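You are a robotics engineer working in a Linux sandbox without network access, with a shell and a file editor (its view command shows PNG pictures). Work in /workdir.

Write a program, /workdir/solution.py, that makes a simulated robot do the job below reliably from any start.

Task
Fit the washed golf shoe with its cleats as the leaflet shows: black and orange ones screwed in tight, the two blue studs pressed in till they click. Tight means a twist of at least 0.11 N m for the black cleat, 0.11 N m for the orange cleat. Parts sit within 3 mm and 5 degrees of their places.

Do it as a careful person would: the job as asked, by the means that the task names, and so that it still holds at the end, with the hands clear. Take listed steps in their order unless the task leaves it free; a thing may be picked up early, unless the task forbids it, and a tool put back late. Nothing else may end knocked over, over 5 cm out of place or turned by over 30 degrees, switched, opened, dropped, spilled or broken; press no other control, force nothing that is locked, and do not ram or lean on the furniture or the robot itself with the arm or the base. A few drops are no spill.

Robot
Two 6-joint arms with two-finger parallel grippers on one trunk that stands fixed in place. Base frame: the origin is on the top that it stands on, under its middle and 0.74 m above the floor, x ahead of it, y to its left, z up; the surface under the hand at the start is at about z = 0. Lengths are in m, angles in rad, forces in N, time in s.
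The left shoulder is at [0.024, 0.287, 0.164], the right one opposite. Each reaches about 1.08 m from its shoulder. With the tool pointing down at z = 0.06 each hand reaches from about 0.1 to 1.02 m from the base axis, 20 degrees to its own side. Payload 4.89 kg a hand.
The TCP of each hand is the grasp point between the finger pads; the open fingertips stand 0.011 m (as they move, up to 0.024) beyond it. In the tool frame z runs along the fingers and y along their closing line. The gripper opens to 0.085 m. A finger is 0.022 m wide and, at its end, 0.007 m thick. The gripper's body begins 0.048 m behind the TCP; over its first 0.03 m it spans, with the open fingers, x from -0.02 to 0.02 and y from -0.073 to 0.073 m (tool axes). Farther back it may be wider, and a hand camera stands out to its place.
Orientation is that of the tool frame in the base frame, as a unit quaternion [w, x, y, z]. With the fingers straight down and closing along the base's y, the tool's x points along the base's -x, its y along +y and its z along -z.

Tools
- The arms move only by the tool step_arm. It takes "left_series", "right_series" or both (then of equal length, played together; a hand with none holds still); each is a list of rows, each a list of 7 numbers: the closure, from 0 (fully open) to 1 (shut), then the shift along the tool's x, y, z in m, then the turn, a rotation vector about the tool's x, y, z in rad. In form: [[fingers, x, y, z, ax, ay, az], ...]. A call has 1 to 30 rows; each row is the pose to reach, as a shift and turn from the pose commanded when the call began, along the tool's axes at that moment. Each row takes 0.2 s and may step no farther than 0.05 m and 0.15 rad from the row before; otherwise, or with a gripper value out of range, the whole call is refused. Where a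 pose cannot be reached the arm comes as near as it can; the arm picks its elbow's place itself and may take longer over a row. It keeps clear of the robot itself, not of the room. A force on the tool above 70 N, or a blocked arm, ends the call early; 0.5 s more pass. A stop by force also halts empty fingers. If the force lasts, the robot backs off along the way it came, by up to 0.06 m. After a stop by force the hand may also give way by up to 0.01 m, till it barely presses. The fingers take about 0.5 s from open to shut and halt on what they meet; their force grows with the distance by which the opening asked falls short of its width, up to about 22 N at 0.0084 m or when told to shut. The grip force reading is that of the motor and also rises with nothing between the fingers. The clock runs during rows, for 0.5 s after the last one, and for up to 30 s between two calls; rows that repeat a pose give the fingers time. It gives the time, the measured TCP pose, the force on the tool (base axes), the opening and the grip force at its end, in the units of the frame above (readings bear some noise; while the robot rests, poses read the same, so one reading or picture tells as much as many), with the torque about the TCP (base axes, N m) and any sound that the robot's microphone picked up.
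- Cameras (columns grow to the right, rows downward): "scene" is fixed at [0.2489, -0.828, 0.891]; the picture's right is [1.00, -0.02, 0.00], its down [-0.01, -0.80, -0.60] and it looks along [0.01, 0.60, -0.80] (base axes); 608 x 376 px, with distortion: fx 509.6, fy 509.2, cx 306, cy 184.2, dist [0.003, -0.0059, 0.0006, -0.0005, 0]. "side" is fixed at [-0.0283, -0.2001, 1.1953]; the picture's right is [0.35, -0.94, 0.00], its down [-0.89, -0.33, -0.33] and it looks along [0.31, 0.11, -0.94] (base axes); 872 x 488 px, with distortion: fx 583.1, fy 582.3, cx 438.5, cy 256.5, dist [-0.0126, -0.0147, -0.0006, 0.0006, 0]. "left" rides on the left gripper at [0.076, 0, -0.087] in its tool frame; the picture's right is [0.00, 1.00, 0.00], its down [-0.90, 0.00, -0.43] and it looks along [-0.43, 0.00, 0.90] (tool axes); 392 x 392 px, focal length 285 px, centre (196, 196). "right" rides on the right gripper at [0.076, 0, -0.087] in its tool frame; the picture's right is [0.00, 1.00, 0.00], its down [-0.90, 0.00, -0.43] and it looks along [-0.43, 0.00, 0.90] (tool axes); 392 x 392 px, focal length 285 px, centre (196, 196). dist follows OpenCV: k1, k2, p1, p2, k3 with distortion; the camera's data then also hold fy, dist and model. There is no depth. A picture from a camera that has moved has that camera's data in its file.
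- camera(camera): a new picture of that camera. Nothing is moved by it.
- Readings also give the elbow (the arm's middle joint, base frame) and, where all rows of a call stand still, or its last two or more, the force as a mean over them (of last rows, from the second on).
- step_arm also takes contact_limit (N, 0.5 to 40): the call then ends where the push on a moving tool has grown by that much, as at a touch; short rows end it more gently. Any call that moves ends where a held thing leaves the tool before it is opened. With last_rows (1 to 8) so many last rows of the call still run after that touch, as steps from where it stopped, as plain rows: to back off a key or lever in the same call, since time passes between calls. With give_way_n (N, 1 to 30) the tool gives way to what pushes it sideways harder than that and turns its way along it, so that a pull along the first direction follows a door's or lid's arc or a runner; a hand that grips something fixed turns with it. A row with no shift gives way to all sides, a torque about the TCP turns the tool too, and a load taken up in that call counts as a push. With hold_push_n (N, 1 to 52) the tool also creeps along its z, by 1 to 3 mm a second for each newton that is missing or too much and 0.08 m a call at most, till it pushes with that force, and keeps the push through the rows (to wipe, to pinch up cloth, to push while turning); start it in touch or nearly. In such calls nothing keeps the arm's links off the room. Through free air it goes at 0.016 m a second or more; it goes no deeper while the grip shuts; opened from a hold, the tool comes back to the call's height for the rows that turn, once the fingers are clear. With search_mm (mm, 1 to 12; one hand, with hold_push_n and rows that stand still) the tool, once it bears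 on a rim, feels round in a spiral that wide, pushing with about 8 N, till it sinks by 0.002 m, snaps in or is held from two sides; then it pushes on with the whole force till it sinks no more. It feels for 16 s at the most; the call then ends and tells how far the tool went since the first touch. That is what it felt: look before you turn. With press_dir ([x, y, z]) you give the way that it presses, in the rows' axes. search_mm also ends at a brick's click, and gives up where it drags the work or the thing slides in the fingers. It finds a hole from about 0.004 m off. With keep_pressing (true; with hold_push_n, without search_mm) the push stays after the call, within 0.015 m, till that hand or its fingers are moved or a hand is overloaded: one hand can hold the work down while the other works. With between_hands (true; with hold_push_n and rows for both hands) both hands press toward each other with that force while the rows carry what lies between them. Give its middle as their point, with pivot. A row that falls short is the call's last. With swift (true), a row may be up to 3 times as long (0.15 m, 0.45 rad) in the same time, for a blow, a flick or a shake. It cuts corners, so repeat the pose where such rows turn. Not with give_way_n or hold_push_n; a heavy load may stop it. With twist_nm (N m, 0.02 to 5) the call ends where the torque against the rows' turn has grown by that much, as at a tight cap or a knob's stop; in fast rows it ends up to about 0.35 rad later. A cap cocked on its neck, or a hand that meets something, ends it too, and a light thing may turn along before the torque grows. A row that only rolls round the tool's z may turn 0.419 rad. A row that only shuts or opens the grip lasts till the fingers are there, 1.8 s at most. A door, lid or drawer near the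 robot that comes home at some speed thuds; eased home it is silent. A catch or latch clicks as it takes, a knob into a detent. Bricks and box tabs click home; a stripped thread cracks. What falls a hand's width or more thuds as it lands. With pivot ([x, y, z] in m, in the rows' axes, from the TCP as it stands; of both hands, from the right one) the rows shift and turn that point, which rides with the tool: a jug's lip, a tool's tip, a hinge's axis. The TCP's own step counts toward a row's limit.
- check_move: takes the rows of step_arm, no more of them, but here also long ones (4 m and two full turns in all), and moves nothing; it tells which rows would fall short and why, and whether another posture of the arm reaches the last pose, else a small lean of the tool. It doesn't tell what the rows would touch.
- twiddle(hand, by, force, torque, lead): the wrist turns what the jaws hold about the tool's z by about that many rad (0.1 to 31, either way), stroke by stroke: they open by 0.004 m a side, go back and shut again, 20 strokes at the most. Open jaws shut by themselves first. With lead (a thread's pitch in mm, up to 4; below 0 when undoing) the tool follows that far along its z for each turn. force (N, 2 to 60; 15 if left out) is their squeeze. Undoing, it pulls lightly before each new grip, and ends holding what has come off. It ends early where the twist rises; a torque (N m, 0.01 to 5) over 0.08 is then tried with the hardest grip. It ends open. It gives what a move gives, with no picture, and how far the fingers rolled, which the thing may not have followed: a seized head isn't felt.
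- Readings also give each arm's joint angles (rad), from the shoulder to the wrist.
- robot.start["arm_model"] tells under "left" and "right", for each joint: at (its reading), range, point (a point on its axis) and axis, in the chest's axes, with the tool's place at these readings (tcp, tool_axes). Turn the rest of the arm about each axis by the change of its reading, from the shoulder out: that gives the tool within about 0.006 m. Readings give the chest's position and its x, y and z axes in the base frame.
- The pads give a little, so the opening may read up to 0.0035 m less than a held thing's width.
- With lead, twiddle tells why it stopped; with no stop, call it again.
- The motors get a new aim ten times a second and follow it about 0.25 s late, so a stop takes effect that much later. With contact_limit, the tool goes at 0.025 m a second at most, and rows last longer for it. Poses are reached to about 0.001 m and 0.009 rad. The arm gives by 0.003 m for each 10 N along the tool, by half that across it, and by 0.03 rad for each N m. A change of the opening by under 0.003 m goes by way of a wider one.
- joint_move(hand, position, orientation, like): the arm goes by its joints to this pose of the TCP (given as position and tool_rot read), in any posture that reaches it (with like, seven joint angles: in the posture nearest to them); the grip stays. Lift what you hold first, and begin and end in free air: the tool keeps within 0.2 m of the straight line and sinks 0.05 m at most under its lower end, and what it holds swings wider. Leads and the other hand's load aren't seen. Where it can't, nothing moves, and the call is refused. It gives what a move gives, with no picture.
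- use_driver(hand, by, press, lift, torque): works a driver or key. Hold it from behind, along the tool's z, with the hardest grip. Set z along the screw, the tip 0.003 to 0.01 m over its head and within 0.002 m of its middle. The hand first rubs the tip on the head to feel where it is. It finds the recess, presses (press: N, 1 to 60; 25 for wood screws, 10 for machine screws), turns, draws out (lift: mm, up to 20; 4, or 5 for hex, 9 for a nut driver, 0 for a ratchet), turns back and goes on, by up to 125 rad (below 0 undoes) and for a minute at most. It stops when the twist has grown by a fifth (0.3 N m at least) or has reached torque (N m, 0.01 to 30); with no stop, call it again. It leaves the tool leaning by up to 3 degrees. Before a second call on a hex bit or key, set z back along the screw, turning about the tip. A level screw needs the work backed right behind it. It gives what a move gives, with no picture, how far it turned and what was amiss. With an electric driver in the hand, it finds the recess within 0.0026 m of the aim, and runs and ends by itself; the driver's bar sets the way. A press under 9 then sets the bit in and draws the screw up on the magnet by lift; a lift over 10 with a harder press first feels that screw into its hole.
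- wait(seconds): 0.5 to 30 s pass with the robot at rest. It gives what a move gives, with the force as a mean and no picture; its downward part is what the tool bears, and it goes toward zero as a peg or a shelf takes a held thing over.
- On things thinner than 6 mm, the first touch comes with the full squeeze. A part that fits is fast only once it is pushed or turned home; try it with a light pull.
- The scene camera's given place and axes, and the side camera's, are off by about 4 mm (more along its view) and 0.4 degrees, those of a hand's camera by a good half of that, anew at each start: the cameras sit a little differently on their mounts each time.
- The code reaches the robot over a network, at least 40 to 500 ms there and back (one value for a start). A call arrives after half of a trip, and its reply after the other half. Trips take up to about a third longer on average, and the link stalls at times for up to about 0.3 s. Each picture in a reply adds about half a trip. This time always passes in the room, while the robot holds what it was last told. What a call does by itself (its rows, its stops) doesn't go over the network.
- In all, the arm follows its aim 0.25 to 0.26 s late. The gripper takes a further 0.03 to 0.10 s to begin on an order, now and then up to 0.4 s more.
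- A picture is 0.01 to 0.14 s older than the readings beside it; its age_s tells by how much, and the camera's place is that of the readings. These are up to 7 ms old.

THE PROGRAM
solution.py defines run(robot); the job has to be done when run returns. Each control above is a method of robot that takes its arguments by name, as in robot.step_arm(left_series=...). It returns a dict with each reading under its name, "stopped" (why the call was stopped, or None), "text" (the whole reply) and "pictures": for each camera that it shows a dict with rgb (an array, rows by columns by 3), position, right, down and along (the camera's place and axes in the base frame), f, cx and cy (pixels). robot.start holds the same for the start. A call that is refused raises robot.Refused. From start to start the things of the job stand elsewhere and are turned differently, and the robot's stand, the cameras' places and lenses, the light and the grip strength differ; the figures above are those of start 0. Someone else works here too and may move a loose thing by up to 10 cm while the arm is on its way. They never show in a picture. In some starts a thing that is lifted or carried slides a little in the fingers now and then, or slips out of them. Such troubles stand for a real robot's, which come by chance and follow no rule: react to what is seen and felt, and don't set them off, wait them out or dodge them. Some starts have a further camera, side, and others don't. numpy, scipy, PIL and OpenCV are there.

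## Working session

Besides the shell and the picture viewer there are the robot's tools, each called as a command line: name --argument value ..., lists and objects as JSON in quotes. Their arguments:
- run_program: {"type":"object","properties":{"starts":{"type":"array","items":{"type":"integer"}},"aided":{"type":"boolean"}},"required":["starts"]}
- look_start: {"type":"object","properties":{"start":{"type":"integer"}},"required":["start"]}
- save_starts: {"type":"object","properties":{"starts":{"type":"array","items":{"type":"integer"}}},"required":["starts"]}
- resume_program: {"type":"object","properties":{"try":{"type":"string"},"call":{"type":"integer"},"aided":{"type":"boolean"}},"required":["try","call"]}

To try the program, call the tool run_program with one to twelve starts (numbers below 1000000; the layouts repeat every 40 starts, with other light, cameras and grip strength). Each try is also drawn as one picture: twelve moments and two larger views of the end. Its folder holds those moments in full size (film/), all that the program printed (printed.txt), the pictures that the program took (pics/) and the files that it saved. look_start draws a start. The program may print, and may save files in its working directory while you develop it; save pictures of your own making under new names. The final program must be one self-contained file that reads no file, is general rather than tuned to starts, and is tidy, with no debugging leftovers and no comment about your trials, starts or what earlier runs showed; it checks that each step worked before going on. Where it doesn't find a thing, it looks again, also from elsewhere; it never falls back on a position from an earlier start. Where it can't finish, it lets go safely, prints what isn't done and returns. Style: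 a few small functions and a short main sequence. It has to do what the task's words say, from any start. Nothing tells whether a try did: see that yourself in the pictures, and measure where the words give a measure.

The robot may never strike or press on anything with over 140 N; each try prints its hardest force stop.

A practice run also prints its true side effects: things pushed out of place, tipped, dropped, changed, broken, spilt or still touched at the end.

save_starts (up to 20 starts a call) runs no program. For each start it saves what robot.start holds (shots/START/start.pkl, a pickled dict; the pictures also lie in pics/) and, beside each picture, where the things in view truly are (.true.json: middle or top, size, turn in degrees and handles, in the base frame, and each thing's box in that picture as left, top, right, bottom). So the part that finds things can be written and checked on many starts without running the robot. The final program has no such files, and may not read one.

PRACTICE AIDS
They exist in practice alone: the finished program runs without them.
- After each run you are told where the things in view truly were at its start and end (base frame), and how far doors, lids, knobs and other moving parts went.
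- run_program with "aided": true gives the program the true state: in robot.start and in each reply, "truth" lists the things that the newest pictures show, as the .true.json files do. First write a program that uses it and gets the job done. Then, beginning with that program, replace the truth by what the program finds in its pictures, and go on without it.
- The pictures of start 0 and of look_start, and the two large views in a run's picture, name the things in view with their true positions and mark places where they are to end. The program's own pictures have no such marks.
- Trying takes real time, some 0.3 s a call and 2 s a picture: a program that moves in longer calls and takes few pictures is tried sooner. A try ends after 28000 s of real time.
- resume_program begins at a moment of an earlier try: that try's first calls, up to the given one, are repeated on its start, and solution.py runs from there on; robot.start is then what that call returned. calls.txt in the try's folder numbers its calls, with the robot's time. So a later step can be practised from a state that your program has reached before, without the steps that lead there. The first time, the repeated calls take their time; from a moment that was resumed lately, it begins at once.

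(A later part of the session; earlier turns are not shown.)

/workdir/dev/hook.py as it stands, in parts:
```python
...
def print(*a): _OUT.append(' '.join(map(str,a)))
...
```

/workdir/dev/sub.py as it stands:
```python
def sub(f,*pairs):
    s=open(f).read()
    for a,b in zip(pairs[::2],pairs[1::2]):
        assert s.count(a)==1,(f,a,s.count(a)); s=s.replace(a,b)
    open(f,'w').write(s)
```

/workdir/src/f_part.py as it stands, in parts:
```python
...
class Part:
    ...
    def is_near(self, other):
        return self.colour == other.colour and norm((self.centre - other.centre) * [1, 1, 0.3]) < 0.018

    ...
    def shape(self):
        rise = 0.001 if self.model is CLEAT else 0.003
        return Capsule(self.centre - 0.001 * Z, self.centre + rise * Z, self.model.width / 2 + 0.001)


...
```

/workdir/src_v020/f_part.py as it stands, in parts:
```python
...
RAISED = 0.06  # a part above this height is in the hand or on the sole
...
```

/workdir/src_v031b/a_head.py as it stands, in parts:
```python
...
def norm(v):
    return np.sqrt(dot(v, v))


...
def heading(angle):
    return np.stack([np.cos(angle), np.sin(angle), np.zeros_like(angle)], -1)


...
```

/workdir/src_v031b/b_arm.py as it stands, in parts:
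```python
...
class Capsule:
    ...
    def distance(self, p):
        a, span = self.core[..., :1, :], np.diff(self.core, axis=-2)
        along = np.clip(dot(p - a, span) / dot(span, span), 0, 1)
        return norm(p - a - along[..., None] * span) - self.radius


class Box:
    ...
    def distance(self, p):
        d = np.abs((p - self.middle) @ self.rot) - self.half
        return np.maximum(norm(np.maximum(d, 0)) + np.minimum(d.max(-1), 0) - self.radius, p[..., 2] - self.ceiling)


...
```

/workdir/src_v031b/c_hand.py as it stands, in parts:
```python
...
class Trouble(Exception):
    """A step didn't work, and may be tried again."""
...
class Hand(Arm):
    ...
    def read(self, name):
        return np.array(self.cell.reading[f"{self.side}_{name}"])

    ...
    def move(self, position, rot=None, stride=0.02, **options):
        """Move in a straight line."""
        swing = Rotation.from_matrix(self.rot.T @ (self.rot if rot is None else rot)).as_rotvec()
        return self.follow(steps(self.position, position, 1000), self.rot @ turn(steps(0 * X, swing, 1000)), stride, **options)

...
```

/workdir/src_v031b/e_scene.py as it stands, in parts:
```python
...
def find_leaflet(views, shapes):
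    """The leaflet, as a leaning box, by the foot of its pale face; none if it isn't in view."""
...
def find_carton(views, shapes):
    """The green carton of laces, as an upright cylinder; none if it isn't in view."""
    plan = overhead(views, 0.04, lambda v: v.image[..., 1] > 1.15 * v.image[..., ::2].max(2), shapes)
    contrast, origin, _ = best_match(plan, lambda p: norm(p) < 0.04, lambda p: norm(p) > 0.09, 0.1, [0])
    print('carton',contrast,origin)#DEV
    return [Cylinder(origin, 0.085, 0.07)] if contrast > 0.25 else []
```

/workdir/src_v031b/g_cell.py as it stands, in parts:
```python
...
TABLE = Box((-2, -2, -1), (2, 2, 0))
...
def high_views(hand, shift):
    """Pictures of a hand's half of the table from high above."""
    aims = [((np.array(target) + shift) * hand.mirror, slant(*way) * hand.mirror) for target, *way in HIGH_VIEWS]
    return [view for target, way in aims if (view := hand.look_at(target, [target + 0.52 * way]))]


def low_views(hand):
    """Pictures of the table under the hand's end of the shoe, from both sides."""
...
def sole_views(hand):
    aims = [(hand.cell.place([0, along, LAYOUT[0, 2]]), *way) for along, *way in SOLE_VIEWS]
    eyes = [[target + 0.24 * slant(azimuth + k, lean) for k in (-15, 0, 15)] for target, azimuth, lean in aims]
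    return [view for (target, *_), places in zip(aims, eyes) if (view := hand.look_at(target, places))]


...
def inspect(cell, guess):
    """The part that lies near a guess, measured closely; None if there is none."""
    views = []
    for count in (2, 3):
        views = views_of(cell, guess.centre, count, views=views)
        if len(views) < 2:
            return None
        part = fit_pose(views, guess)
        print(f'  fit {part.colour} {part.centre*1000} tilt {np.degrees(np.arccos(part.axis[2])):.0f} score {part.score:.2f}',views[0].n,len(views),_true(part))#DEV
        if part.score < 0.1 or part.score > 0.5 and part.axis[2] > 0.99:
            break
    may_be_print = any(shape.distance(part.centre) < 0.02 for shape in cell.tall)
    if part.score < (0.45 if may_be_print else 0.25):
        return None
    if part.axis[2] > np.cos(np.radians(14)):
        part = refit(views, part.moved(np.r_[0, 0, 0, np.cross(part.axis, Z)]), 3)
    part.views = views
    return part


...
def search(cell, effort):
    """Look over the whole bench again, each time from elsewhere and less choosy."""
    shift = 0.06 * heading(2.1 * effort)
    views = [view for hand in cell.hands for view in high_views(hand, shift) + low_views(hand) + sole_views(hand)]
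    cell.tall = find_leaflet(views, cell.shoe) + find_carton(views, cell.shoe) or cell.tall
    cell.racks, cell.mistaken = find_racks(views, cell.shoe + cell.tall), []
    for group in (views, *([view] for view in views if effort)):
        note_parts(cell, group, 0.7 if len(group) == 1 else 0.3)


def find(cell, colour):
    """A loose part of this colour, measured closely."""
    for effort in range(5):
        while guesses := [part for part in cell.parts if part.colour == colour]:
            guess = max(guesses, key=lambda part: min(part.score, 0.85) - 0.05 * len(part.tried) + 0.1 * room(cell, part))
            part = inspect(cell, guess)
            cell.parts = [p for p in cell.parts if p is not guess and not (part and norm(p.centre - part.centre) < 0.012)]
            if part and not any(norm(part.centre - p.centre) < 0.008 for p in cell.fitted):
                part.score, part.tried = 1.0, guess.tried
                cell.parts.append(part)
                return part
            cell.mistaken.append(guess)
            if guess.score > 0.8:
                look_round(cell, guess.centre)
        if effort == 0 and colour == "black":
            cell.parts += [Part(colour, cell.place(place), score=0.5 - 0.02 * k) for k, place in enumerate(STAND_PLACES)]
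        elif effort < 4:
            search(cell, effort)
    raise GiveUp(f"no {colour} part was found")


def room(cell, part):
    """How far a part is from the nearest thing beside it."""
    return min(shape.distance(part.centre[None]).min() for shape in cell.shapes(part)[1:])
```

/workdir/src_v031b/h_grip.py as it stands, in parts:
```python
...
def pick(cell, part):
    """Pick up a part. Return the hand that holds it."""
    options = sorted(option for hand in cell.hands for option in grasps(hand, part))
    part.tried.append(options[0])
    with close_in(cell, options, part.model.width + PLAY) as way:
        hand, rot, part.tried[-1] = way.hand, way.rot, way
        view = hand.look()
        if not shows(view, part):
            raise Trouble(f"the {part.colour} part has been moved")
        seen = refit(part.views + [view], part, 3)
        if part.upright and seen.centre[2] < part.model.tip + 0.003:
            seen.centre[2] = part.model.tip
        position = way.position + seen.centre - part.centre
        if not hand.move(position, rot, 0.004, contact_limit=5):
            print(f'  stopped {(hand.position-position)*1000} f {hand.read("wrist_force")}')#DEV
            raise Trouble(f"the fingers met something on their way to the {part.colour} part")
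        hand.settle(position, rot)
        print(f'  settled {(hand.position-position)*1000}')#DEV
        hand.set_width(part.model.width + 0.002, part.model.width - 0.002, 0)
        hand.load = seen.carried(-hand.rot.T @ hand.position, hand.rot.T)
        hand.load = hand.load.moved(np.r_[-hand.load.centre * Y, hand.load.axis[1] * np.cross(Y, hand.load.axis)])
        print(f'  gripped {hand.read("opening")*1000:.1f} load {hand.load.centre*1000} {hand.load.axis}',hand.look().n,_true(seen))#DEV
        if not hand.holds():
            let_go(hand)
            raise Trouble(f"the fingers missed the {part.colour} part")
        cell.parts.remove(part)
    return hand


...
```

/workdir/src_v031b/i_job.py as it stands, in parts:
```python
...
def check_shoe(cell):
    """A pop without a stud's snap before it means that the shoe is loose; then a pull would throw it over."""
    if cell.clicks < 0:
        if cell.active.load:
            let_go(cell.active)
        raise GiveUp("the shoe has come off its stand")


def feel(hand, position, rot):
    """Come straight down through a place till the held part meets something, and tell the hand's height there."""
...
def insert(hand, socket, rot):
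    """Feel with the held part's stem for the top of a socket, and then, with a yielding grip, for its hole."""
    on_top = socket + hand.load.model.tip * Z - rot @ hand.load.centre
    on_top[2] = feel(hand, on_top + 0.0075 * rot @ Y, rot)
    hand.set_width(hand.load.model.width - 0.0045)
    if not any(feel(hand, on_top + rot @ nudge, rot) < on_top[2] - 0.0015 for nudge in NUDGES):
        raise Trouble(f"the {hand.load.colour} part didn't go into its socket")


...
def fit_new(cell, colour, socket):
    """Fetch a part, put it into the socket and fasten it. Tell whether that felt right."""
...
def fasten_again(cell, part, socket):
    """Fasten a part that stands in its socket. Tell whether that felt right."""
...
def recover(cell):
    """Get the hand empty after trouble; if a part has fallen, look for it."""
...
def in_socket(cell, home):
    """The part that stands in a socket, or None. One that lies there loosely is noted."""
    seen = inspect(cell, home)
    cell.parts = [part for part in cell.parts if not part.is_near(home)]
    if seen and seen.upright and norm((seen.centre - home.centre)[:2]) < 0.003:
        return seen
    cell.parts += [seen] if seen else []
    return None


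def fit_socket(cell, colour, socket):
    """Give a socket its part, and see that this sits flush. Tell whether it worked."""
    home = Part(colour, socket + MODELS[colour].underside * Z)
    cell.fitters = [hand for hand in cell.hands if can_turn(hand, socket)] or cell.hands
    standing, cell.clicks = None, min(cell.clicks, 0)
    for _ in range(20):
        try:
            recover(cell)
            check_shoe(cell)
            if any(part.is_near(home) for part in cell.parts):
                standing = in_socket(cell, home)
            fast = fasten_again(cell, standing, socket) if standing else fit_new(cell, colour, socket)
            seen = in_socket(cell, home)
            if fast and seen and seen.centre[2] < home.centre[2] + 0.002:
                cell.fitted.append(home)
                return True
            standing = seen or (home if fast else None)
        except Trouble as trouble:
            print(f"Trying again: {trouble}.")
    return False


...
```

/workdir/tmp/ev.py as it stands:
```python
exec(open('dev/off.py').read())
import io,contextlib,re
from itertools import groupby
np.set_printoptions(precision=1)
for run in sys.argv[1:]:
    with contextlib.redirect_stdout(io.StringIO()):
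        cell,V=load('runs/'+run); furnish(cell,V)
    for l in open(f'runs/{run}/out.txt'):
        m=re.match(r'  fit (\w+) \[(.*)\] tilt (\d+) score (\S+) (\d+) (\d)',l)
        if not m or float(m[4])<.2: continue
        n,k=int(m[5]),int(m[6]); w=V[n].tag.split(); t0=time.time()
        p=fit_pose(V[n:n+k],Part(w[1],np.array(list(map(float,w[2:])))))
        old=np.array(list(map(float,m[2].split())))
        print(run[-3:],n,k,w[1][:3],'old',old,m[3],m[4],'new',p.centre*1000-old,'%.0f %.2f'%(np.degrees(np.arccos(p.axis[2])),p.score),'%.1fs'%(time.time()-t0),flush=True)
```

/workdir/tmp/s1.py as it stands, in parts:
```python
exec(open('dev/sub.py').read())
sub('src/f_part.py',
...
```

```bash
cd /workdir; cat /tmp/bash_jobs.1000/4b67b25fa3ee/rc; cut -c1-110 tmp/o2.txt; head -70 tmp/o3.txt | cut -c1-110; ps aux | grep ev.py | head
```

```text
0
104 22 2 bla old [ 67.4 242.9  10.4] 1 0.69 new [-0.   0.1  0. ] 2 0.68 3.7s
104 27 2 bla old [181.   -0.1 161.2] 1 0.67 new [-0.2 -0.4  0.3] 1 0.67 3.5s
104 34 2 bla old [ 286.4 -302.7   10.8] 1 0.65 new [ 0.1 -0.1 -0. ] 1 0.65 3.8s
104 39 2 bla old [235.7  -1.9 162.4] 4 0.59 new [-0.  -0.1 -0. ] 3 0.59 3.7s
104 41 2 bla old [282.7 243.   10.5] 1 0.57 new [ 0.   0.1 -0.1] 0 0.57 3.6s
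104 46 2 bla old [177.1 -52.1 162. ] 1 0.61 new [ 0.  -0.1 -0.1] 1 0.61 3.5s
104 48 2 bla old [72.4 41.4 10.2] 1 0.72 new [-0.  0.  0.] 1 0.72 3.4s
104 55 2 bla old [235.7  -2.  162.7] 2 0.59 new [-0.1 -0.1 -0.1] 1 0.61 3.9s
104 70 2 bla old [ 392.4 -413.5   27.6] 39 0.35 new [ 0.5  0.3 -1.3] 39 0.34 5.8s
104 70 3 bla old [ 403.2 -405.2   11.5] 155 0.32 new [-0.1 -0.3  0.5] 152 0.32 16.2s
104 73 2 bla old [ 405.1 -406.    28.4] 26 0.30 new [-0.3  1.1  1.2] 156 0.30 5.4s
104 73 3 bla old [ 413.  -409.8   25.6] 19 0.26 new [-2.7  5.9  1. ] 149 0.27 15.2s
104 84 2 bla old [ 403.6 -409.7   41.4] 139 0.28 new [-0.5 -0.1  0.6] 43 0.28 6.2s
104 84 3 bla old [ 417.1 -400.    43. ] 26 0.26 new [-0.5  0.2 -0.3] 147 0.27 12.0s
104 90 2 bla old [ 406.5 -398.6   55.9] 32 0.25 new [5.1 1.4 3.3] 26 0.26 3.6s
104 90 3 bla old [ 410.  -398.1   58.8] 19 0.25 new [0.9 0.8 1.1] 26 0.25 13.9s
104 103 2 bla old [179.9  -1.9 162.8] 1 0.60 new [-0.  0.  0.] 1 0.59 3.7s
104 109 2 bla old [ 389.9 -376.7   26.4] 124 0.32 new [ 0.  -0.1 -0. ] 121 0.33 5.6s
104 109 3 bla old [ 389.8 -375.3   26.5] 124 0.31 new [ 0.3  0.2 -0.5] 125 0.32 11.6s
104 113 2 bla old [ 388.4 -375.3   46.8] 88 0.33 new [ 5.4 -6.  -5. ] 96 0.29 6.0s
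104 113 3 bla old [ 391.  -371.3   49. ] 45 0.30 new [ 3.8 -0.6 -1. ] 44 0.28 13.0s
104 117 2 bla old [ 414.5 -365.7   45.3] 66 0.25 new [-5.6 -2.2 -6. ] 106 0.25 5.9s
104 117 3 bla old [ 411.7 -367.4   47.2] 104 0.24 new [-2.5 -0.5 -2.9] 111 0.24 11.7s
104 123 2 bla old [235.8  -2.2 162.9] 2 0.66 new [ 0.1  0.  -0.1] 1 0.66 7.0s
104 125 2 bla old [ 116.  -470.2   38. ] 7 0.20 new [-0.2 -0.1 -0. ] 9 0.20 3.7s
104 128 3 bla old [208.6 171.8   3.4] 4 0.20 new [ 0.3 -0.  -1. ] 175 0.23 13.9s
104 137 2 bla old [171.3 106.3  10.4] 162 0.20 new [-0.6  0.6  0.8] 161 0.21 3.6s
104 137 3 bla old [166.2 101.8  11.9] 132 0.21 new [ 9.5  4.1 -6.4] 169 0.18 16.2s
104 145 2 bla old [259.4 105.4  21.1] 120 0.24 new [ 2.9 -0.1  3.4] 122 0.24 3.8s
104 178 2 bla old [218.1 290.6  24.6] 150 0.34 new [0.2 1.7 3.8] 149 0.33 5.3s
104 178 3 bla old [215.3 288.4  23.8] 165 0.47 new [0.2 0.  0.1] 165 0.48 12.5s
104 183 2 bla old [355.2 219.   11.7] 92 0.63 new [-0.1  0.1  0. ] 92 0.66 6.0s
104 183 3 bla old [355.2 219.1  11.7] 92 0.58 new [-0.   0.1  0.1] 92 0.62 12.8s
104 194 2 bla old [ 267.2 -408.5   10.4] 30 0.59 new [-0.1 -0.1 -0. ] 31 0.64 7.6s
104 194 3 bla old [ 267.  -408.8   10. ] 30 0.63 new [-0.   0.   0.1] 31 0.67 12.6s
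104 205 2 bla old [180.1  -1.2 163.4] 130 0.37 new [-0.6 -1.  -0.2] 1 0.60 4.3s
104 205 3 bla old [180.1  -1.6 163. ] 130 0.38 new [-0.4 -0.3  0.2] 2 0.58 16.1s
104 208 2 bla old [218.1 -36.5 185.7] 149 0.23 new [ 0.2 -2.2 -0.6] 90 0.23 5.8s
104 217 2 bla old [ 269.6 -410.7   10.6] 1 0.63 new [ 0. -0. -0.] 1 0.63 4.0s
104 222 2 bla old [232.9 -51.8 161.9] 2 0.64 new [ 0.1 -0.1 -0. ] 1 0.64 4.0s
104 224 2 ora old [ 274.  -102.6   10.3] 0 0.65 new [-0.   0.1 -0. ] 0 0.65 7.2s
104 228 2 ora old [148.9  44.   10.2] 1 0.57 new [ 0.1 -0.1  0.1] 1 0.57 4.6s
104 232 2 ora old [360.2 219.1  10.3] 1 0.67 new [-0.1 -0.1 -0. ] 1 0.67 5.6s
104 237 2 ora old [183.7  88.1 163.1] 3 0.60 new [ 0.  -0.1 -0. ] 3 0.60 6.4s
104 239 2 ora old [359.7 341.2  10. ] 1 0.69 new [ 0.  -0.1  0. ] 0 0.69 4.9s
104 244 2 ora old [232.6  88.  162.6] 2 0.65 new [ 0.  -0.1  0. ] 2 0.65 6.4s
104 246 2 blu old [ 220.7 -126.8    8.9] 1 0.61 new [-0.1 -0.  -0.1] 2 0.61 2.7s
104 250 2 blu old [289.6  88.6   8.5] 8 0.55 new [ 0.1 -0.1  0. ] 6 0.55 2.3s
104 254 2 blu old [ 269.6 -410.3    8.5] 7 0.60 new [ 0.1 -0.2  0.1] 5 0.60 3.6s
104 261 2 blu old [ 312.7 -302.9    8.6] 177 0.63 new [0.1 0.  0.1] 177 0.63 3.7s
104 261 3 blu old [ 312.6 -302.7    8.7] 179 0.67 new [ 0.1 -0.  -0. ] 178 0.67 8.0s
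104 266 2 blu old [ 270.1 -409.2    8.6] 90 0.65 new [ 0.  0. -0.] 90 0.65 4.0s
104 266 3 blu old [ 270.3 -409.3    8.7] 90 0.67 new [-0.   0.1 -0.1] 90 0.67 9.6s
104 271 2 blu old [450.8 -20.2   8.6] 2 0.66 new [ 0.   0.2 -0.2] 4 0.66 2.6s
104 276 2 blu old [208.1 132.2 161.1] 5 0.53 new [ 0.  -0.1  0.1] 6 0.53 3.9s
104 278 2 blu old [360.4 220.1   7.7] 37 0.60 new [ 0.1 -0.   0.1] 37 0.60 4.1s
104 278 3 blu old [360.4 220.3   7.8] 35 0.64 new [ 0.1 -0.1 -0.1] 37 0.64 8.4s
104 283 2 blu old [361.3 219.7   8.3] 3 0.60 new [-0.  -0.1  0. ] 2 0.60 4.3s
104 288 2 blu old [202.6 -93.9 154.5] 2 0.50 new [-0.1 -0.1 -0. ] 2 0.50 4.4s
150 22 2 bla old [ 137.7 -124.5   10.2] 0 0.66 new [-0.1  0.   0.1] 0 0.66 3.7s
150 27 2 bla old [ 279.9 -101.9  162.7] 1 0.65 new [-0.  0.  0.] 1 0.65 3.7s
150 29 2 bla old [159.9 128.6  10.5] 1 0.64 new [-0.1  0.   0. ] 1 0.64 3.8s
150 38 2 bla old [ 350.7 -155.7   10.6] 1 0.66 new [-0.   0.   0.1] 0 0.67 3.9s
150 42 2 bla old [ 383.5 -267.1   10.4] 1 0.62 new [-0.  0.  0.] 1 0.62 3.6s
150 47 2 bla old [ 335.7 -102.   162.8] 1 0.61 new [-0.1 -0.1  0. ] 1 0.61 3.6s
150 54 2 bla old [ 449.2 -110.3   10.3] 0 0.62 new [ 0. -0.  0.] 0 0.62 3.8s
150 61 2 bla old [436.9 -69.4   9.4] 3 0.48 new [-0.1  0.1 -0.6] 179 0.57 4.3s
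150 61 3 bla old [436.8 -69.4   9.3] 1 0.52 new [-0.  -0.  -0.4] 179 0.62 15.7s
150 67 2 bla old [ 275.9 -153.   166.1] 179 0.43 new [-0.2 -0.  -0.2] 179 0.53 6.3s
150 67 3 bla old [ 275.6 -153.   166.1] 179 0.46 new [-0.1  0.  -0.1] 179 0.56 11.7s
150 70 2 bla old [ 275.4 -152.9  166.4] 175 0.49 new [-0.   0.  -0.3] 179 0.61 5.3s
150 70 3 bla old [ 275.5 -153.   166.2] 178 0.41 new [-0.  -0.  -0.1] 179 0.54 11.0s
150 73 2 bla old [337.7 -98.8 164.3] 60 0.32 new [-1.1 -1.3 -1.1] 41 0.37 4.9s
150 78 2 bla old [301.8 -34.6 183.4] 43 0.21 new [-4.2  1.4  2.7] 30 0.23 4.5s
150 81 2 bla old [294.6 -77.3 160. ] 1 0.45 new [-0.1 -0.   0.2] 1 0.45 3.8s
150 81 3 bla old [294.5 -77.2 160.2] 1 0.42 new [ 0.  -0.1  0. ] 0 0.42 14.0s
150 87 2 bla old [ 272.1 -154.8  166.5] 39 0.41 new [-0.  -0.1 -0.5] 177 0.42 3.5s
150 87 3 bla old [ 272.2 -154.7  166.2] 175 0.41 new [-0.2 -0.1 -0. ] 179 0.42 10.4s
150 90 2 bla old [ 272.3 -155.   167.4] 38 0.35 new [-0.3  0.2 -0.8] 172 0.37 5.4s
150 90 3 bla old [ 272.6 -154.2  166.3] 7 0.32 new [-0.3 -0.4 -0.3] 178 0.35 9.4s
150 105 2 bla old [ 274.1 -153.5  166.8] 169 0.29 new [4.4 6.5 8.9] 162 0.29 4.9s
150 105 3 bla old [ 272.9 -154.7  166.6] 175 0.35 new [-0.3 -0.1 -0.4] 178 0.39 11.6s
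150 113 2 bla old [ 461.4 -173.2   11.6] 92 0.56 new [0.  0.  0.1] 92 0.60 4.8s
150 113 3 bla old [ 461.2 -173.1   11.8] 92 0.57 new [0.1 0.1 0.1] 92 0.60 13.0s
150 121 2 bla old [ 432.7 -158.9    9.7] 2 0.49 new [-0.1  0.  -0.7] 180 0.58 4.0s
150 121 3 bla old [ 432.6 -158.7    9.5] 2 0.55 new [ 0.   0.  -0.6] 179 0.63 14.4s
150 127 2 bla old [479.2 -79.9   9.4] 2 0.46 new [-0.  -0.1 -0.6] 179 0.55 4.0s
150 127 3 bla old [479.4 -79.8   9.3] 0 0.50 new [ 0.  -0.1 -0.5] 179 0.60 16.3s
150 133 2 bla old [480.2 -79.7   9.7] 171 0.47 new [-0.5 -0.4 -0.7] 179 0.54 3.6s
150 133 3 bla old [479.8 -80.    9.2] 172 0.49 new [-0.1  0.2 -0.4] 179 0.58 9.4s
150 138 2 bla old [451.5 218.8  11.3] 92 0.60 new [-0.  0.  0.] 92 0.66 5.9s
150 138 3 bla old [451.6 218.7  11.3] 92 0.62 new [-0.1 -0.   0.1] 92 0.66 11.0s
150 143 2 bla old [448.5 221.8   9.8] 30 0.57 new [-0.  -0.   0.2] 31 0.62 5.5s
150 143 3 bla old [448.6 221.8   9.9] 30 0.62 new [-0.  -0.   0.1] 31 0.65 12.5s
150 148 2 bla old [481.2 -80.4  10.3] 1 0.58 new [-0.1 -0.   0. ] 1 0.58 7.2s
150 153 2 bla old [ 277.  -152.   161.9] 1 0.59 new [-0. -0. -0.] 1 0.59 5.9s
150 161 2 bla old [273.  -38.7   6.8] 0 0.22 new [ 0.2  0.2 -0.9] 180 0.24 4.4s
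150 161 3 bla old [272.6 -39.    6.8] 180 0.20 new [-0.3  0.3  0.4] 180 0.21 17.0s
150 164 2 bla old [271.6   5.3   5.7] 131 0.28 new [ 1.7 -2.   0.5] 45 0.20 5.8s
150 201 2 bla old [589.  451.5  13.2] 48 0.29 new [ 1.9 10.4 -2.3] 88 0.20 5.2s
150 201 3 bla old [594.1 448.8  18.6] 20 0.31 new [ 11.2  15.3 -18.9] 53 -0.05 9.8s
150 205 2 bla old [593.6 448.1  13.3] 17 0.28 new [ 1.5 15.6 12.7] 52 0.16 3.8s
150 205 3 bla old [602.9 448.2  21.5] 34 0.28 new [-11.1  14.5  -5.1] 104 0.03 9.5s
150 209 2 bla old [639.2 439.3  21.8] 36 0.34 new [-10.8  53.1 -70.9] 57 -1.33 3.8s
150 209 3 bla old [631.2 438.7  30.5] 138 0.34 new [  19.2   80.3 -107.3] 63 -1.05 9.6s
150 213 2 bla old [629.9 449.8  44.1] 140 0.33 new [ 65.1  36.4 -91.7] 61 -5.49 4.5s
150 213 3 bla old [630.8 447.9  43.2] 119 0.33 new [ 54.9  59.5 -89.4] 55 -5.46 10.1s
150 219 2 bla old [601.6 445.   46.9] 136 0.32 new [  4.2  33.  -28.8] 94 0.20 5.2s
150 219 3 bla old [600.9 452.5  38.8] 31 0.30 new [-16.1  17.  -14.8] 93 0.15 12.4s
150 223 2 bla old [601.9 460.   55. ] 38 0.31 new [-10.4   4.5 -27.1] 121 0.16 4.3s
150 223 3 bla old [600.7 462.1  56.6] 143 0.32 new [-20.8  11.9 -15.8] 18 0.05 10.8s
150 231 2 bla old [639.9 455.6  16.1] 41 0.35 new [ 31.5  29.2 -27. ] 142 -2.96 5.9s
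150 231 3 bla old [647.6 460.1  26.8] 45 0.31 new [  54.1   72.2 -115.1] 52 -2.59 8.7s
150 242 2 bla old [271.4 -37.9   6.4] 133 0.30 new [ 2.  -0.6 -0.4] 178 0.24 4.0s
150 242 3 bla old [270.6 -37.4   7.2] 131 0.27 new [ 1.  -0.7 -1.2] 131 0.29 6.1s
150 246 2 bla old [271.5 -37.8   5.6] 129 0.26 new [-0.3 -0.2  0.5] 130 0.26 3.7s
150 246 3 bla old [271.2 -37.7   5.7] 127 0.26 new [-0.1  0.   0. ] 127 0.27 6.0s
150 250 2 bla old [272.4 -37.6   4.7] 128 0.26 new [-0.3  0.2  0.5] 129 0.26 3.6s
150 250 3 bla old [271.8 -37.4   5.1] 127 0.26 new [ 0.6  0.1 -0.5] 128 0.25 6.2s
150 254 2 bla old [272.3 -37.6   4.2] 123 0.25 new [ 0.7  1.1 -0.5] 125 0.23 4.5s
150 254 3 bla old [272.9 -37.2   3.6] 125 0.26 new [-1.   0.6  1.3] 124 0.26 5.5s
150 257 2 bla old [272.2 -37.9   5.2] 130 0.26 new [ 1.3  0.8 -1.3] 130 0.25 4.0s
150 257 3 bla old [272.2 -37.6   5. ] 128 0.26 new [-0.1  0.9 -0. ] 128 0.24 5.9s
150 261 2 bla old [271.1 -37.2   6.1] 131 0.23 new [ 1.4 -0.6 -1. ] 133 0.23 3.8s
150 261 3 bla old [271.5 -36.    5. ] 127 0.23 new [-0.5 -0.4  0.4] 127 0.23 6.9s
150 274 2 bla old [271.8   4.4   5.4] 131 0.30 new [-0.8 -0.2  1. ] 131 0.30 3.7s
150 274 3 bla old [269.2   4.3   8.2] 132 0.27 new [-0.  -0.6  0.2] 132 0.27 5.8s
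150 278 2 bla old [272.4  18.2   5. ] 131 0.29 new [ -0.7 -13.3   0.7] 132 0.26 3.6s
150 278 3 bla old [272.2  20.2   4.9] 128 0.28 new [-0.3 -2.7  0.4] 128 0.28 5.6s
agent     6982  0.0  0.0   4320  2640 ?        S    03:30   0:00 grep ev.py
```

```bash
cd /workdir; ls runs | tr '\n' ' '; echo; for r in runs/*start35 runs/*start75; do echo $r; grep "fit black" $r/out.txt | cut -c1-130 | head -30; done; tail -n +71 tmp/o3.txt | awk '$(NF-1)>0.28' | cut -c1-110
```

```text
003_start0 004_start0 005_start0 006_start0 007_start0 008_start9 009_start9 010_start9 011_start9 012_start9 013_start9 014_start12 014_start19 014_start2 014_start23 014_start3 014_start34 014_start38 014_start39 015_start0 016_start2 016_start39 017_start12 017_start14 017_start23 017_start35 017_start42 017_start79 018_start6 019_start0 019_start2 019_start9 020_start119 020_start2 020_start41 020_start45 020_start46 020_start51 020_start52 020_start64 020_start68 020_start75 020_start76 020_start9 021_start119 022_start119 023_start119 024_start119 025_start119 026_start119 027_start119 028_start119 029_start104 029_start81 029_start91 030_start91 031_start124 031_start127 031_start133 031_start135 031_start138 031_start150 031_start152 031_start159 
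runs/017_start35
runs/020_start75
  fit black [ 288.6 -143.6   10.1] tilt 1 score 0.64 22 2 TRUE d [-0.4  0.4  0.1] tilt 0
  fit black [243.6 374.6  10.6] tilt 0 score 0.59 26 2 TRUE d [-0.4  0.6  0.6] tilt 0
  fit black [ 179.7 -321.4    9.9] tilt 1 score 0.61 30 2 TRUE d [-0.3  0.6 -0.1] tilt 0
  fit black [450.3 219.5  10.6] tilt 1 score 0.65 34 2 TRUE d [0.3 0.5 0.6] tilt 0
  fit black [279.6  -2.  162.3] tilt 1 score 0.67 39 2 TRUE d [-0.4  0.   0.3] tilt 0
  fit black [ 359.6 -380.2    9.9] tilt 1 score 0.70 41 2 TRUE d [-0.4 -0.2 -0.1] tilt 0
  fit black [335.7  -1.8 162.3] tilt 1 score 0.69 46 2 TRUE d [-0.3  0.2  0.3] tilt 0
  fit black [ 179.6 -140.    10.1] tilt 1 score 0.71 48 2 TRUE d [-0.4  0.   0.1] tilt 0
  fit black [276.9 -51.8 161.8] tilt 1 score 0.60 53 2 TRUE d [-0.1  0.2  0.8] tilt 0
  fit black [300.1 174.8  16.7] tilt 1 score 0.41 55 2 TRUE d [ 0.1 -0.2  0.7] tilt 0
  fit black [300.3 174.8  16.5] tilt 1 score 0.38 55 3 TRUE d [ 0.3 -0.2  0.5] tilt 0
  fit black [370.1 209.   11.8] tilt 92 score 0.52 63 2 TRUE d [-0.9 -0.  -0.2] tilt 93
  fit black [370.1 208.9  11.7] tilt 92 score 0.56 63 3 TRUE d [-0.9 -0.1 -0.3] tilt 93
  fit black [449.3 222.3   9.9] tilt 30 score 0.61 68 2 TRUE d [-0.7  0.3  0.9] tilt 30
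  fit black [449.2 222.    9.9] tilt 30 score 0.64 68 3 TRUE d [-0.8  0.   0.9] tilt 30
  fit black [450.2 219.9  10.3] tilt 0 score 0.66 73 2 TRUE d [ 0.2 -0.1  0.3] tilt 0
  fit black [332.6 -51.8 162. ] tilt 4 score 0.68 78 2 TRUE d [-0.4  0.2  1. ] tilt 0
150 312 2 bla old [270.8 -38.2   6.7] 132 0.30 new [ 2.   0.6 -2.1] 131 0.29 3.6s
150 350 2 bla old [ 279.6 -102.   162.5] 179 0.57 new [-0.1 -0.   0.2] 0 0.64 3.6s
150 350 3 bla old [ 279.5 -101.9  162.6] 1 0.63 new [0. 0. 0.] 1 0.63 5.4s
150 361 2 bla old [ 335.7 -102.1  162.5] 1 0.67 new [ 0.1 -0.   0.1] 1 0.67 3.6s
150 424 2 bla old [270.8  -4.8   6.7] 132 0.27 new [ 1.4 27.6 -1.7] 132 0.29 3.7s
150 434 2 bla old [ 279.2 -153.   165.5] 78 0.30 new [-2.   1.1 -3.4] 1 0.61 4.0s
150 434 3 bla old [ 277.  -152.   161.9] 2 0.62 new [ 0.1  0.1 -0.1] 2 0.63 6.5sgrep: runs/017_start35/out.txt: No such file or directory
```

```bash
cd /workdir; grep -v "push\|parts" runs/031_start159/out.txt | cut -c1-170 | head -150
```

```text
shoe 0.36423552
leaflet 0.822591 [ 0.4 -0.2  0. ] 6.5
carton 0.042942367 [0.6 0.6 0. ]
calib [-0.1  1.  -0.4  0.6  0.1  1.  -0.4  0.3 -2.3 -1.   3.5 -2.3 -5.3  5.1  0.6 -1.   2.4] 3666 0.1766724964392223
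rack 0.7839385 [ 0.2 -0.1  0. ] 18.0
rack 0.76210433 [0.2 0.3 0. ] 0.0
== black [229.5  48.  157.4] t=128.6
  fit black [136.6 129.8  10.2] tilt 3 score 0.74 22 2 
  close_in left cost 1.3 at [136.6 129.8  32.7] z [  -0.   -0. -100.] t=168.2
    shows 24 off 0.2 [-0.2  0.1 -0.3] score 0.79
  settled [0.4 0.8 1.4]
  gripped 23.3 load [-0.1  0.  23.9] [ 0.  0. -1.] 25 
  close_in left cost 1.0 at [229.5  48.  189.9] z [   0.    0. -100.] t=190.1
    shows 26 off 0.4 [-0.2  0.7  2.3] score 0.62
  feel [ 0.5 -0.5  0.4] f [0.3 0.  0.4]
  feel [-0.2 -0.1 -2.7] f [0.9 3.4 0.2]
   [84|281.9] twid fingers rolled: 18.326 strokes: 7
  screwed [229.3  48.  187.5] 0.0351
   [85|301.5] twid fingers rolled: 0.192 strokes: 2 stopped: the twist at the wrist rose to the torque asked for
  screwed [229.4  47.9 187.8] 0.0349
  fit black [229.4  48.1 162.6] tilt 1 score 0.59 27 2 
== black [285.5  48.  157.4] t=314.4
  fit black [270.6  17.9  10.3] tilt 0 score 0.69 29 2 
  close_in right cost 9.5 at [280.9   5.7  26.5] z [-51.5  71.4 -47.4] t=360.8
    shows 31 off 0.2 [-0.2  0.1 -0.4] score 0.67
  settled [-0.1  0.4 -0.2]
  gripped 24.5 load [-6.9  0.  21.3] [ 0.9 -0.  -0.5] 32 
  close_in right cost 1.3 at [ 307.7 -393.3   26.3] z [-43.9  76.  -48. ] t=383.4
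  put down [0.2 0.4 0.3] tilt 0
  fit black [328.   30.8  10. ] tilt 1 score 0.69 33 2 
  close_in right cost 5.6 at [334.   33.3  30.9] z [-39.2 -15.8 -90.6] t=419.6
    shows 35 off 0.3 [-0.3 -0.  -1. ] score 0.69
  settled [-0.7 -0.1 -0.6]
  gripped 23.6 load [ 3.2  0.  20.8] [-0.4  0.  -0.9] 36 
  close_in right cost 2.2 at [ 327.1 -505.    30.2] z [ 21.   36.3 -90.8] t=450.1
  put down [-0.1 -0.5  0.1] tilt 0
   effort 1 3
  fit black [222.1 -34.7  11.2] tilt 41 score 0.61 37 2 
  fit black [222.1 -34.5  11.3] tilt 40 score 0.58 37 3 
  close_in left cost 8.3 at [212.8 -40.7  31. ] z [ 41.8  49.4 -76.2] t=545.6
    shows 40 off 0.2 [0.2 0.1 0. ] score 0.68
  stopped [-2.4 -0.9  0.4] f [ 0.9 -0.2  0.6]
Trying again: the fingers met something on their way to the black part.
  fit black [ 329.7 -500.6   10.1] tilt 1 score 0.68 41 2 
  close_in right cost 1.5 at [ 329.7 -500.7   32.7] z [   0.    0. -100.] t=590.6
    shows 43 off 0.1 [-0.1 -0.1 -0.5] score 0.77
  settled [ 0.1  1.  -0.1]
  gripped 23.0 load [-0.4  0.  22.4] [-0. -0. -1.] 44 
  close_in right cost 1.2 at [285.5  48.  189.9] z [   0.    0. -100.] t=614.7
    shows 45 off 0.5 [-0.5 -0.  -0.1] score 0.66
  feel [-0.6  0.1  0.5] f [0.6 0.7 1.1]
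  feel [ 0.1 -0.  -2.3] f [-0.2  1.3  0.7]
   [191|706.5] twid fingers rolled: 18.5 strokes: 7
  screwed [285.7  47.3 184.3] 0.0353
   [192|726.1] twid fingers rolled: 0.017 strokes: 2 stopped: the twist at the wrist rose to the torque asked for
  screwed [285.3  46.9 184.5] 0.0353
  fit black [285.6  48.  162.4] tilt 1 score 0.69 46 2 
== black [227.   -2.  156.7] t=739.0
  fit black [ 301.3 -378.9   10.2] tilt 0 score 0.66 48 2 
  close_in left cost 2.0 at [ 301.3 -379.    32.8] z [   0.    0. -100.] t=773.9
    shows 50 off 0.5 [ 0.  -0.5 -0.7] score 0.78
  settled [-0.5  0.3 -0.1]
  gripped 23.0 load [ 0.4  0.  22.8] [-0. -0. -1.] 51 
  close_in left cost 1.2 at [227.   -2.  189.2] z [   0.    0. -100.] t=796.4
    shows 52 off 0.3 [-0.2  0.8  3.1] score 0.66
  feel [0.1 0.9 0.8] f [-0.4  0.5 -0.2]
  feel [-0.3  0.3 -1.6] f [-3.6  1.9  0.3]
   [232|884.6] twid fingers rolled: 18.5 strokes: 7
  screwed [227.   -2.1 185.1] 0.0352
   [233|903.5] twid fingers rolled: 0.192 strokes: 2 stopped: the twist at the wrist rose to the torque asked for
  screwed [227.1  -2.3 185.2] 0.0352
  fit black [227.   -2.1 162.1] tilt 2 score 0.53 53 2 
== black [283.   -2.  156.7] t=916.1
  fit black [222.3 -34.2  11. ] tilt 40 score 0.63 55 2 
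  fit black [222.4 -34.2  11. ] tilt 40 score 0.57 55 3 
  close_in left cost 9.6 at [218.8 -43.5  30.1] z [ 10.8  67.5 -72.9] t=969.6
    shows 58 off 0.3 [-0.3  0.1 -0.6] score 0.70
  stopped [ 0.2 -5.4  3.8] f [ 0.2 -0.3  1.3]
Trying again: the fingers met something on their way to the black part.
  fit black [222.  -34.6  11.4] tilt 40 score 0.57 59 2 
  fit black [222.3 -34.6  11.2] tilt 42 score 0.62 59 3 
   effort 1 5
  close_in right cost 10.9 at [211.6 -36.9  31.6] z [ 52.4  29.2 -80. ] t=1028.1
    shows 62 off 0.4 [-0.4 -0.1 -0.7] score 0.56
  stopped [-0.1 -0.8  0.3] f [-0.2 -0.6 -0.3]
Trying again: the fingers met something on their way to the black part.
  fit black [222.2 -34.7  11. ] tilt 42 score 0.61 63 2 
   effort 1 5
  fit black [222.2 -34.5  11.3] tilt 41 score 0.58 63 3 
  close_in right cost 12.3 at [211.6 -33.6  31.7] z [ 56.2  12.6 -81.7] t=1091.8
    shows 66 off 0.3 [-0.3 -0.1  0.1] score 0.60
  stopped [-0.8 -0.8  0.4] f [ 0.1 -0.7  0.6]
Trying again: the fingers met something on their way to the black part.
  fit black [222.4 -34.7  10.7] tilt 41 score 0.60 67 2 
   effort 1 5
  fit black [222.1 -34.6  11.3] tilt 41 score 0.57 67 3 
  close_in left cost 12.9 at [211.9 -45.3  28.8] z [ 43.7  69.2 -57.5] t=1163.5
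    shows 70 off 0.2 [ 0.2  0.1 -0.1] score 0.66
  stopped [ 0.3 -0.9  0.5] f [-1.1  0.3  0.5]
Trying again: the fingers met something on their way to the black part.
  fit black [222.3 -34.6  11. ] tilt 41 score 0.58 71 2 
  fit black [222.5 -34.6  10.9] tilt 41 score 0.63 71 3 
  close_in left cost 13.8 at [218.4 -43.6  29.9] z [ 13.1  67.3 -72.8] t=1210.2
    shows 74 off 0.2 [-0.2  0.1 -1.1] score 0.70
  settled [ 0.1  0.3 -0.2]
  gripped 23.3 load [-6.4  0.  20. ] [ 1.   0.  -0.2] 75 
  close_in left cost 2.1 at [397.8 293.5  24.3] z [-45.6 -79.  -40.8] t=1236.9
  put down [ 0.7  0.2 -0.2] tilt 15
  fit black [387.8 275.2   9.9] tilt 31 score 0.55 76 2 
  fit black [387.9 275.    9.8] tilt 31 score 0.58 76 3 
  close_in right cost 7.1 at [388.2 275.5  33.3] z [  -0.6   -1.  -100. ] t=1303.5
    shows 79 off 0.2 [-0.1 -0.2 -1.8] score 0.63
  settled [-0.8 -0.7 -0.1]
  gripped 23.5 load [-0.7  0.  23.3] [ 0.5  0.  -0.9] 80 
  close_in right cost 1.5 at [ 311.5 -380.    30.3] z [-51.8   0.  -85.5] t=1332.1
  put down [ 1.3 -0.3  0.4] tilt 0
  fit black [ 301.5 -380.7   10.1] tilt 0 score 0.68 81 2 
  close_in left cost 4.8 at [ 301.5 -380.7   32.6] z [  -0.   -0. -100.] t=1381.8
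    shows 83 off 0.5 [-0.5 -0.2 -1.3] score 0.70
  settled [ 0.5  0.4 -0.6]
  gripped 23.5 load [-0.6  0.  21.9] [-0.  0. -1.] 84 
  close_in left cost 1.3 at [283.   -2.  189.2] z [   0.    0. -100.] t=1404.8
    shows 85 off 0.4 [-0.2 -0.4 -0.2] score 0.67
  feel [-0.5  0.   0.6] f [-0.2  0.4  0.4]
  feel [ 0.1  0.2 -2.5] f [-0.2  0.3 -0.7]
   [378|1496.5] twid fingers rolled: 17.802 strokes: 7
  screwed [283.1  -2.1 185.2] 0.035
   [379|1517.7] twid fingers rolled: 0.716 strokes: 2 stopped: the twist at the wrist rose to the torque asked for
  screwed [283.   -2.1 185.1] 0.035
  fit black [282.8  -2.2 161.5] tilt 3 score 0.64 86 2 
== orange [233.4 138.  157.4] t=1530.7
  fit orange [ 117.6 -196.8    9.9] tilt 1 score 0.69 88 2 
  close_in left cost 1.5 at [ 117.6 -196.8   32.4] z [   0.   -0. -100.] t=1572.8
    shows 90 off 0.3 [ 0.2 -0.3 -1.4] score 0.81
  settled [-0.8 -0.3  0.8]
  gripped 23.1 load [-0.1  0.  23.3] [ 0.  0. -1.] 91 
  close_in left cost 1.1 at [233.4 138.  189.9] z [   0.    0. -100.] t=1595.3
    shows 92 off 0.4 [-0.3  0.4  1. ] score 0.54
  feel [ 0.2 -0.2  0.5] f [-0.8 -0.3  1.3]
  feel [ 0.2  0.1 -2.3] f [-1.   1.  -0.1]
   [420|1683.5] twid fingers rolled: 18.5 strokes: 7
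  screwed [234.1 137.9 187.4] 0.0346
   [421|1702.5] twid fingers rolled: 0.192 strokes: 2 stopped: the twist at the wrist rose to the torque asked for
  screwed [234.  137.7 187.3] 0.0355
  fit orange [233.3 138.  162.3] tilt 1 score 0.61 93 2 
== orange [282.4 138.  157.4] t=1715.7
  fit orange [265.7 457.6  10.3] tilt 1 score 0.60 95 2 
  close_in right cost 1.7 at [265.6 457.6  32.7] z [   0.   -0. -100.] t=1754.3
    shows 97 off 0.5 [ 0.2 -0.4 -2.4] score 0.78
  settled [-0.5  0.7  0.3]
```

```bash
cd /workdir; for f in runs/0*/out.txt; do awk -v f=$f '/^    shows/{s=$0; n=0} /^  feel/{n++; if(n==1){l=$0; gsub(/[][]/," ",l); split(l,a," "); if(a[4]>1.1||a[4]<-0.3){print f, s; print $0; k=3}} else if(k>0){print $0;k--}} /twid|pressed|Trying/{if(k>0){print substr($0,1,120); k=0}}' $f; done | cut -c1-150 | tail -120
```

```text
runs/020_start119/out.txt     shows 125 off 1.6 [-1.6 -0.3 -2. ] score 0.52
  feel [0.6 1.2 8.3] f [ 0.5  1.  -2.9]
  feel [-0.1  0.5  0.5] f [ 0.4 -0.4 -2.7]
  feel [-0.4  0.7  4.9] f [ 0.3 -0.5 -2.3]
  feel [ 0.2 -0.4  5. ] f [ 0.5  0.9 -2.8]
runs/020_start2/out.txt     shows 26 off 1.4 [ 0.4 -0.8  3.6] score 0.59
  feel [-0.1  0.8  3.7] f [ 0.5 -0.4 -0.2]
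  feel [ 0.   0.3 -2.5] f [-0.4  0.4  1. ]
   [84|261.0] twid fingers rolled: 18.5 strokes: 7
runs/020_start2/out.txt     shows 41 off 1.0 [-0.  -0.6  2.2] score 0.69
  feel [ 0.2 -0.2  1.9] f [0.2 0.6 1. ]
  feel [ 0.3 -0.2 -2.4] f [0.  0.2 0.8]
   [159|519.6] twid fingers rolled: 18.675 strokes: 7
runs/020_start2/out.txt     shows 48 off 1.1 [ 0.2 -0.6  2.7] score 0.62
  feel [-0.6  0.6  2.1] f [ 0.2 -0.6 -0.8]
  feel [ 0.1  0.1 -2.5] f [-0.3 -0.3  0.8]
   [196|695.9] twid fingers rolled: 18.85 strokes: 9 stopped: the twist at the wrist rose to the torque asked for
runs/020_start2/out.txt     shows 69 off 0.7 [-0.6  0.4  4.3] score 0.60
  feel [0.2 0.3 1.8] f [-0.6 -0.1  1. ]
  feel [ 0.2 -0.1 -2.6] f [-0.1 -0.3  0.9]
   [292|1135.2] twid fingers rolled: 18.919 strokes: 10 stopped: the twist at the wrist rose to the torque asked for
runs/020_start45/out.txt     shows 77 off 1.1 [-0.   0.3  8.3] score 0.52
  feel [0.4 0.1 2.4] f [-0.2 -0.9 -0.1]
  feel [-0.2  0.  -2.4] f [-0.4 -0.6  0.1]
   [311|1159.9] twid fingers rolled: 18.675 strokes: 7
runs/020_start51/out.txt     shows 106 off 1.9 [-0.9 -0.6  6.7] score 0.51
  feel [0.  0.  3.3] f [0.7 0.2 1.7]
  feel [-0.1  0.  -2.2] f [-0.1 -0.2  1.3]
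   [419|1690.5] twid fingers rolled: 19.199 strokes: 10 stopped: the twist at the wrist rose to the torque asked for
runs/020_start52/out.txt     shows 37 off 0.3 [-0.3  0.2  0.2] score 0.66
  feel [ 1.1 -0.4  1.5] f [-0.2  0.6  0.6]
  feel [ 0.1 -0.1 -2.6] f [-0.1 -0.7  0.7]
   [134|492.2] twid fingers rolled: 18.186 strokes: 8 stopped: the twist at the wrist rose to the torque asked for
runs/020_start52/out.txt     shows 81 off 0.5 [-0.5  0.5  2.9] score 0.56
  feel [ 0.1 -0.6 -0.6] f [-0.4 -0.1  0.5]
  feel [-0.   0.  -5.4] f [-0.2  0.1  0.3]
  pressed [308.1  32.  183.6] f [ 0.6 -0.2  0.3]
runs/020_start68/out.txt     shows 61 off 0.6 [-0.3 -0.1  2.4] score 0.57
  feel [0.4 0.4 1.8] f [0.1 0.9 0.2]
  feel [-0.2  0.4 -2.7] f [ 0.3 -0.6 -0.5]
   [237|893.1] twid fingers rolled: 18.5 strokes: 7
runs/020_start75/out.txt     shows 84 off 0.5 [-0.   1.1  3.7] score 0.57
  feel [-0.9  0.   1.4] f [ 0.8 -0.4  0.2]
  feel [ 0.4 -0.2 -0.7] f [0.6 0.2 0.1]
  feel [ 0.4 -0.4 -0.4] f [ 1.3 -1.1  0.9]
  feel [ 0.6 -0.1  1.8] f [-0.9 -0.4  1.6]
runs/020_start75/out.txt     shows 120 off 0.4 [-0.3  1.1  6.4] score 0.58
  feel [0.3 0.1 2. ] f [-0.6 -0.4  1.4]
  feel [-0.1  0.3 -5.7] f [-0.5 -0.5  0.7]
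  pressed [308.3 132.  184.9] f [0.2 0.3 0.5]
runs/029_start81/out.txt     shows 30 off 0.3 [-0.   0.2  3.2] score 0.69
  feel [-0.   0.3  1.2] f [ 0.4 -0.2  0.5]
  feel [ 0.1 -0.1 -2.3] f [ 1.   0.  -1.6]
   [101|296.4] twid fingers rolled: 20.787 strokes: 9 stopped: the twist at the wrist rose to the torque asked for
runs/029_start81/out.txt     shows 93 off 1.4 [ 0.5 -1.8 -2.8] score 0.54
  feel [-0.8 -0.4  4. ] f [-0.3  0.2  0.7]
  feel [ 0.8 -1.  -0.4] f [-0.3  0.5 -0.5]
Trying again: the orange part has slipped out of the fingers.
runs/031_start124/out.txt     shows 47 off 1.4 [-0.5 -0.6  3.8] score 0.63
  feel [-0.3 -0.   2.5] f [-0.6  0.2  0.3]
  feel [ 0.1  0.2 -2.5] f [-0.5 -0.2 -0.4]
   [182|748.9] twid fingers rolled: 18.675 strokes: 7
runs/031_start127/out.txt     shows 26 off 1.9 [-0.3 -1.2  4.7] score 0.64
  feel [-0.1  0.2  3.7] f [0.4 1.  1.2]
  feel [ 0.1 -0.3 -2.5] f [0.7 0.7 0.3]
   [81|233.6] twid fingers rolled: 18.675 strokes: 7
runs/031_start127/out.txt     shows 69 off 1.4 [-0.7 -1.2  0.3] score 0.56
  feel [-0.1  1.   1.9] f [-0.8  0.6  0.6]
  feel [ 0.3 -0.  -2.6] f [ 0.2 -0.4  0.2]
   [340|1193.5] twid fingers rolled: 18.815 strokes: 10 stopped: the twist at the wrist rose to the torque asked for
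runs/031_start150/out.txt     shows 86 off 0.6 [0.3 0.8 2.2] score 0.48
  feel [ 1.4 -0.2 13.6] f [-0.5  0.1  1.2]
  feel [-0.8 -0.3  3.3] f [-0.1 -0.3  0.9]
  feel [0.4 0.5 3.4] f [-0.2 -0.9 -0.5]
  feel [ 0.6 -0.5  3.4] f [0.4 0.2 0.9]
```

```bash
cd /workdir; cat > tmp/s2.py <<'E'
exec(open('dev/sub.py').read())
sub('src/h_grip.py',
'''        if not hand.move(position, rot, 0.004, contact_limit=5):
            print(f'  stopped''','''        if not hand.move(position, rot, 0.004, contact_limit=5) and norm(hand.position - position) > 0.0015:
            print(f'  stopped''')
sub('src/g_cell.py',
'''    if part.score < (0.45 if may_be_print else 0.25):
        return None
''','''    buried = any(shape.distance(part.centre) < 0.002 for shape in [TABLE] + cell.stand)
    if buried or part.score < (0.45 if may_be_print else 0.28):
        return None
''',
'''    shift = 0.06 * heading(2.1 * effort)
    views = [view for hand in cell.hands for view in high_views(hand, shift) + low_views(hand) + sole_views(hand)]
    cell.tall = find_leaflet(views, cell.shoe) + find_carton(views, cell.shoe) or cell.tall
''','''    views = [view for hand in cell.hands for view in high_views(hand, 0.06 * heading(2.1 * effort))]
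    cell.tall = max(find_leaflet(views, cell.shoe) + find_carton(views, cell.shoe), cell.tall, key=len)
    views += [view for hand in cell.hands[::-1] for view in low_views(hand) + sole_views(hand)]
''',
'''    """A loose part of this colour, measured closely."""
    for effort in range(5):
        while guesses := [part for part in cell.parts if part.colour == colour]:
            guess = max(guesses, key=lambda part: min(part.score, 0.85) - 0.05 * len(part.tried) + 0.1 * room(cell, part))
''','''    """A loose part of this colour, measured closely. One that lies on the sole comes first."""
    def merit(part):
        return (1 if part.centre[2] > RAISED else min(part.score, 0.85)) - 0.05 * len(part.tried) + 0.1 * room(cell, part)

    for effort in range(5):
        while guesses := [part for part in cell.parts if part.colour == colour]:
            guess = max(guesses, key=merit)
''')
sub('src/i_job.py',
'''    on_top[2] = feel(hand, on_top + 0.0075 * rot @ Y, rot)
    hand.set_width''','''    felt = feel(hand, on_top + 0.0075 * rot @ Y, rot)
    if felt > on_top[2] + 0.0045:
        raise Trouble("something is in the way on the socket")
    on_top[2] = min(felt, on_top[2] + 0.0005)
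    hand.set_width''',
'''    cell.parts = [part for part in cell.parts if not part.is_near(home)]
    if seen and seen.upright and norm((seen.centre - home.centre)[:2]) < 0.003:
        return seen
    cell.parts += [seen] if seen else []
    return None
''','''    if seen and seen.upright and norm((seen.centre - home.centre)[:2]) < 0.003:
        cell.parts = [part for part in cell.parts if not part.is_near(home)]
        return seen
    if seen and not any(map(seen.is_near, cell.parts + cell.fitted)):
        cell.parts.append(seen)
    return None
''',
'''    standing, cell.clicks = None, min(cell.clicks, 0)
    for _ in range(20):
        try:
            recover(cell)
            check_shoe(cell)
            if any(part.is_near(home) for part in cell.parts):
                standing = in_socket(cell, home)
            fast = fasten_again(cell, standing, socket) if standing else fit_new(cell, colour, socket)
            seen = in_socket(cell, home)
            if fast and seen and seen.centre[2] < home.centre[2] + 0.002:
                cell.fitted.append(home)
                return True
            standing = seen or (home if fast else None)
        except''','''    fast, cell.clicks = False, min(cell.clicks, 0)
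    for attempt in range(24):
        try:
            recover(cell)
            check_shoe(cell)
            seen = in_socket(cell, home) if attempt or any(map(home.is_near, cell.parts)) else None
            if fast and seen and seen.centre[2] < home.centre[2] + 0.002:
                cell.fitted.append(home)
                return True
            fast = fasten_again(cell, seen or home, socket) if seen or fast else fit_new(cell, colour, socket)
        except''')
E
python tmp/s2.py && dev/build.sh
```

```text
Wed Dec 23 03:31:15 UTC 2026
```

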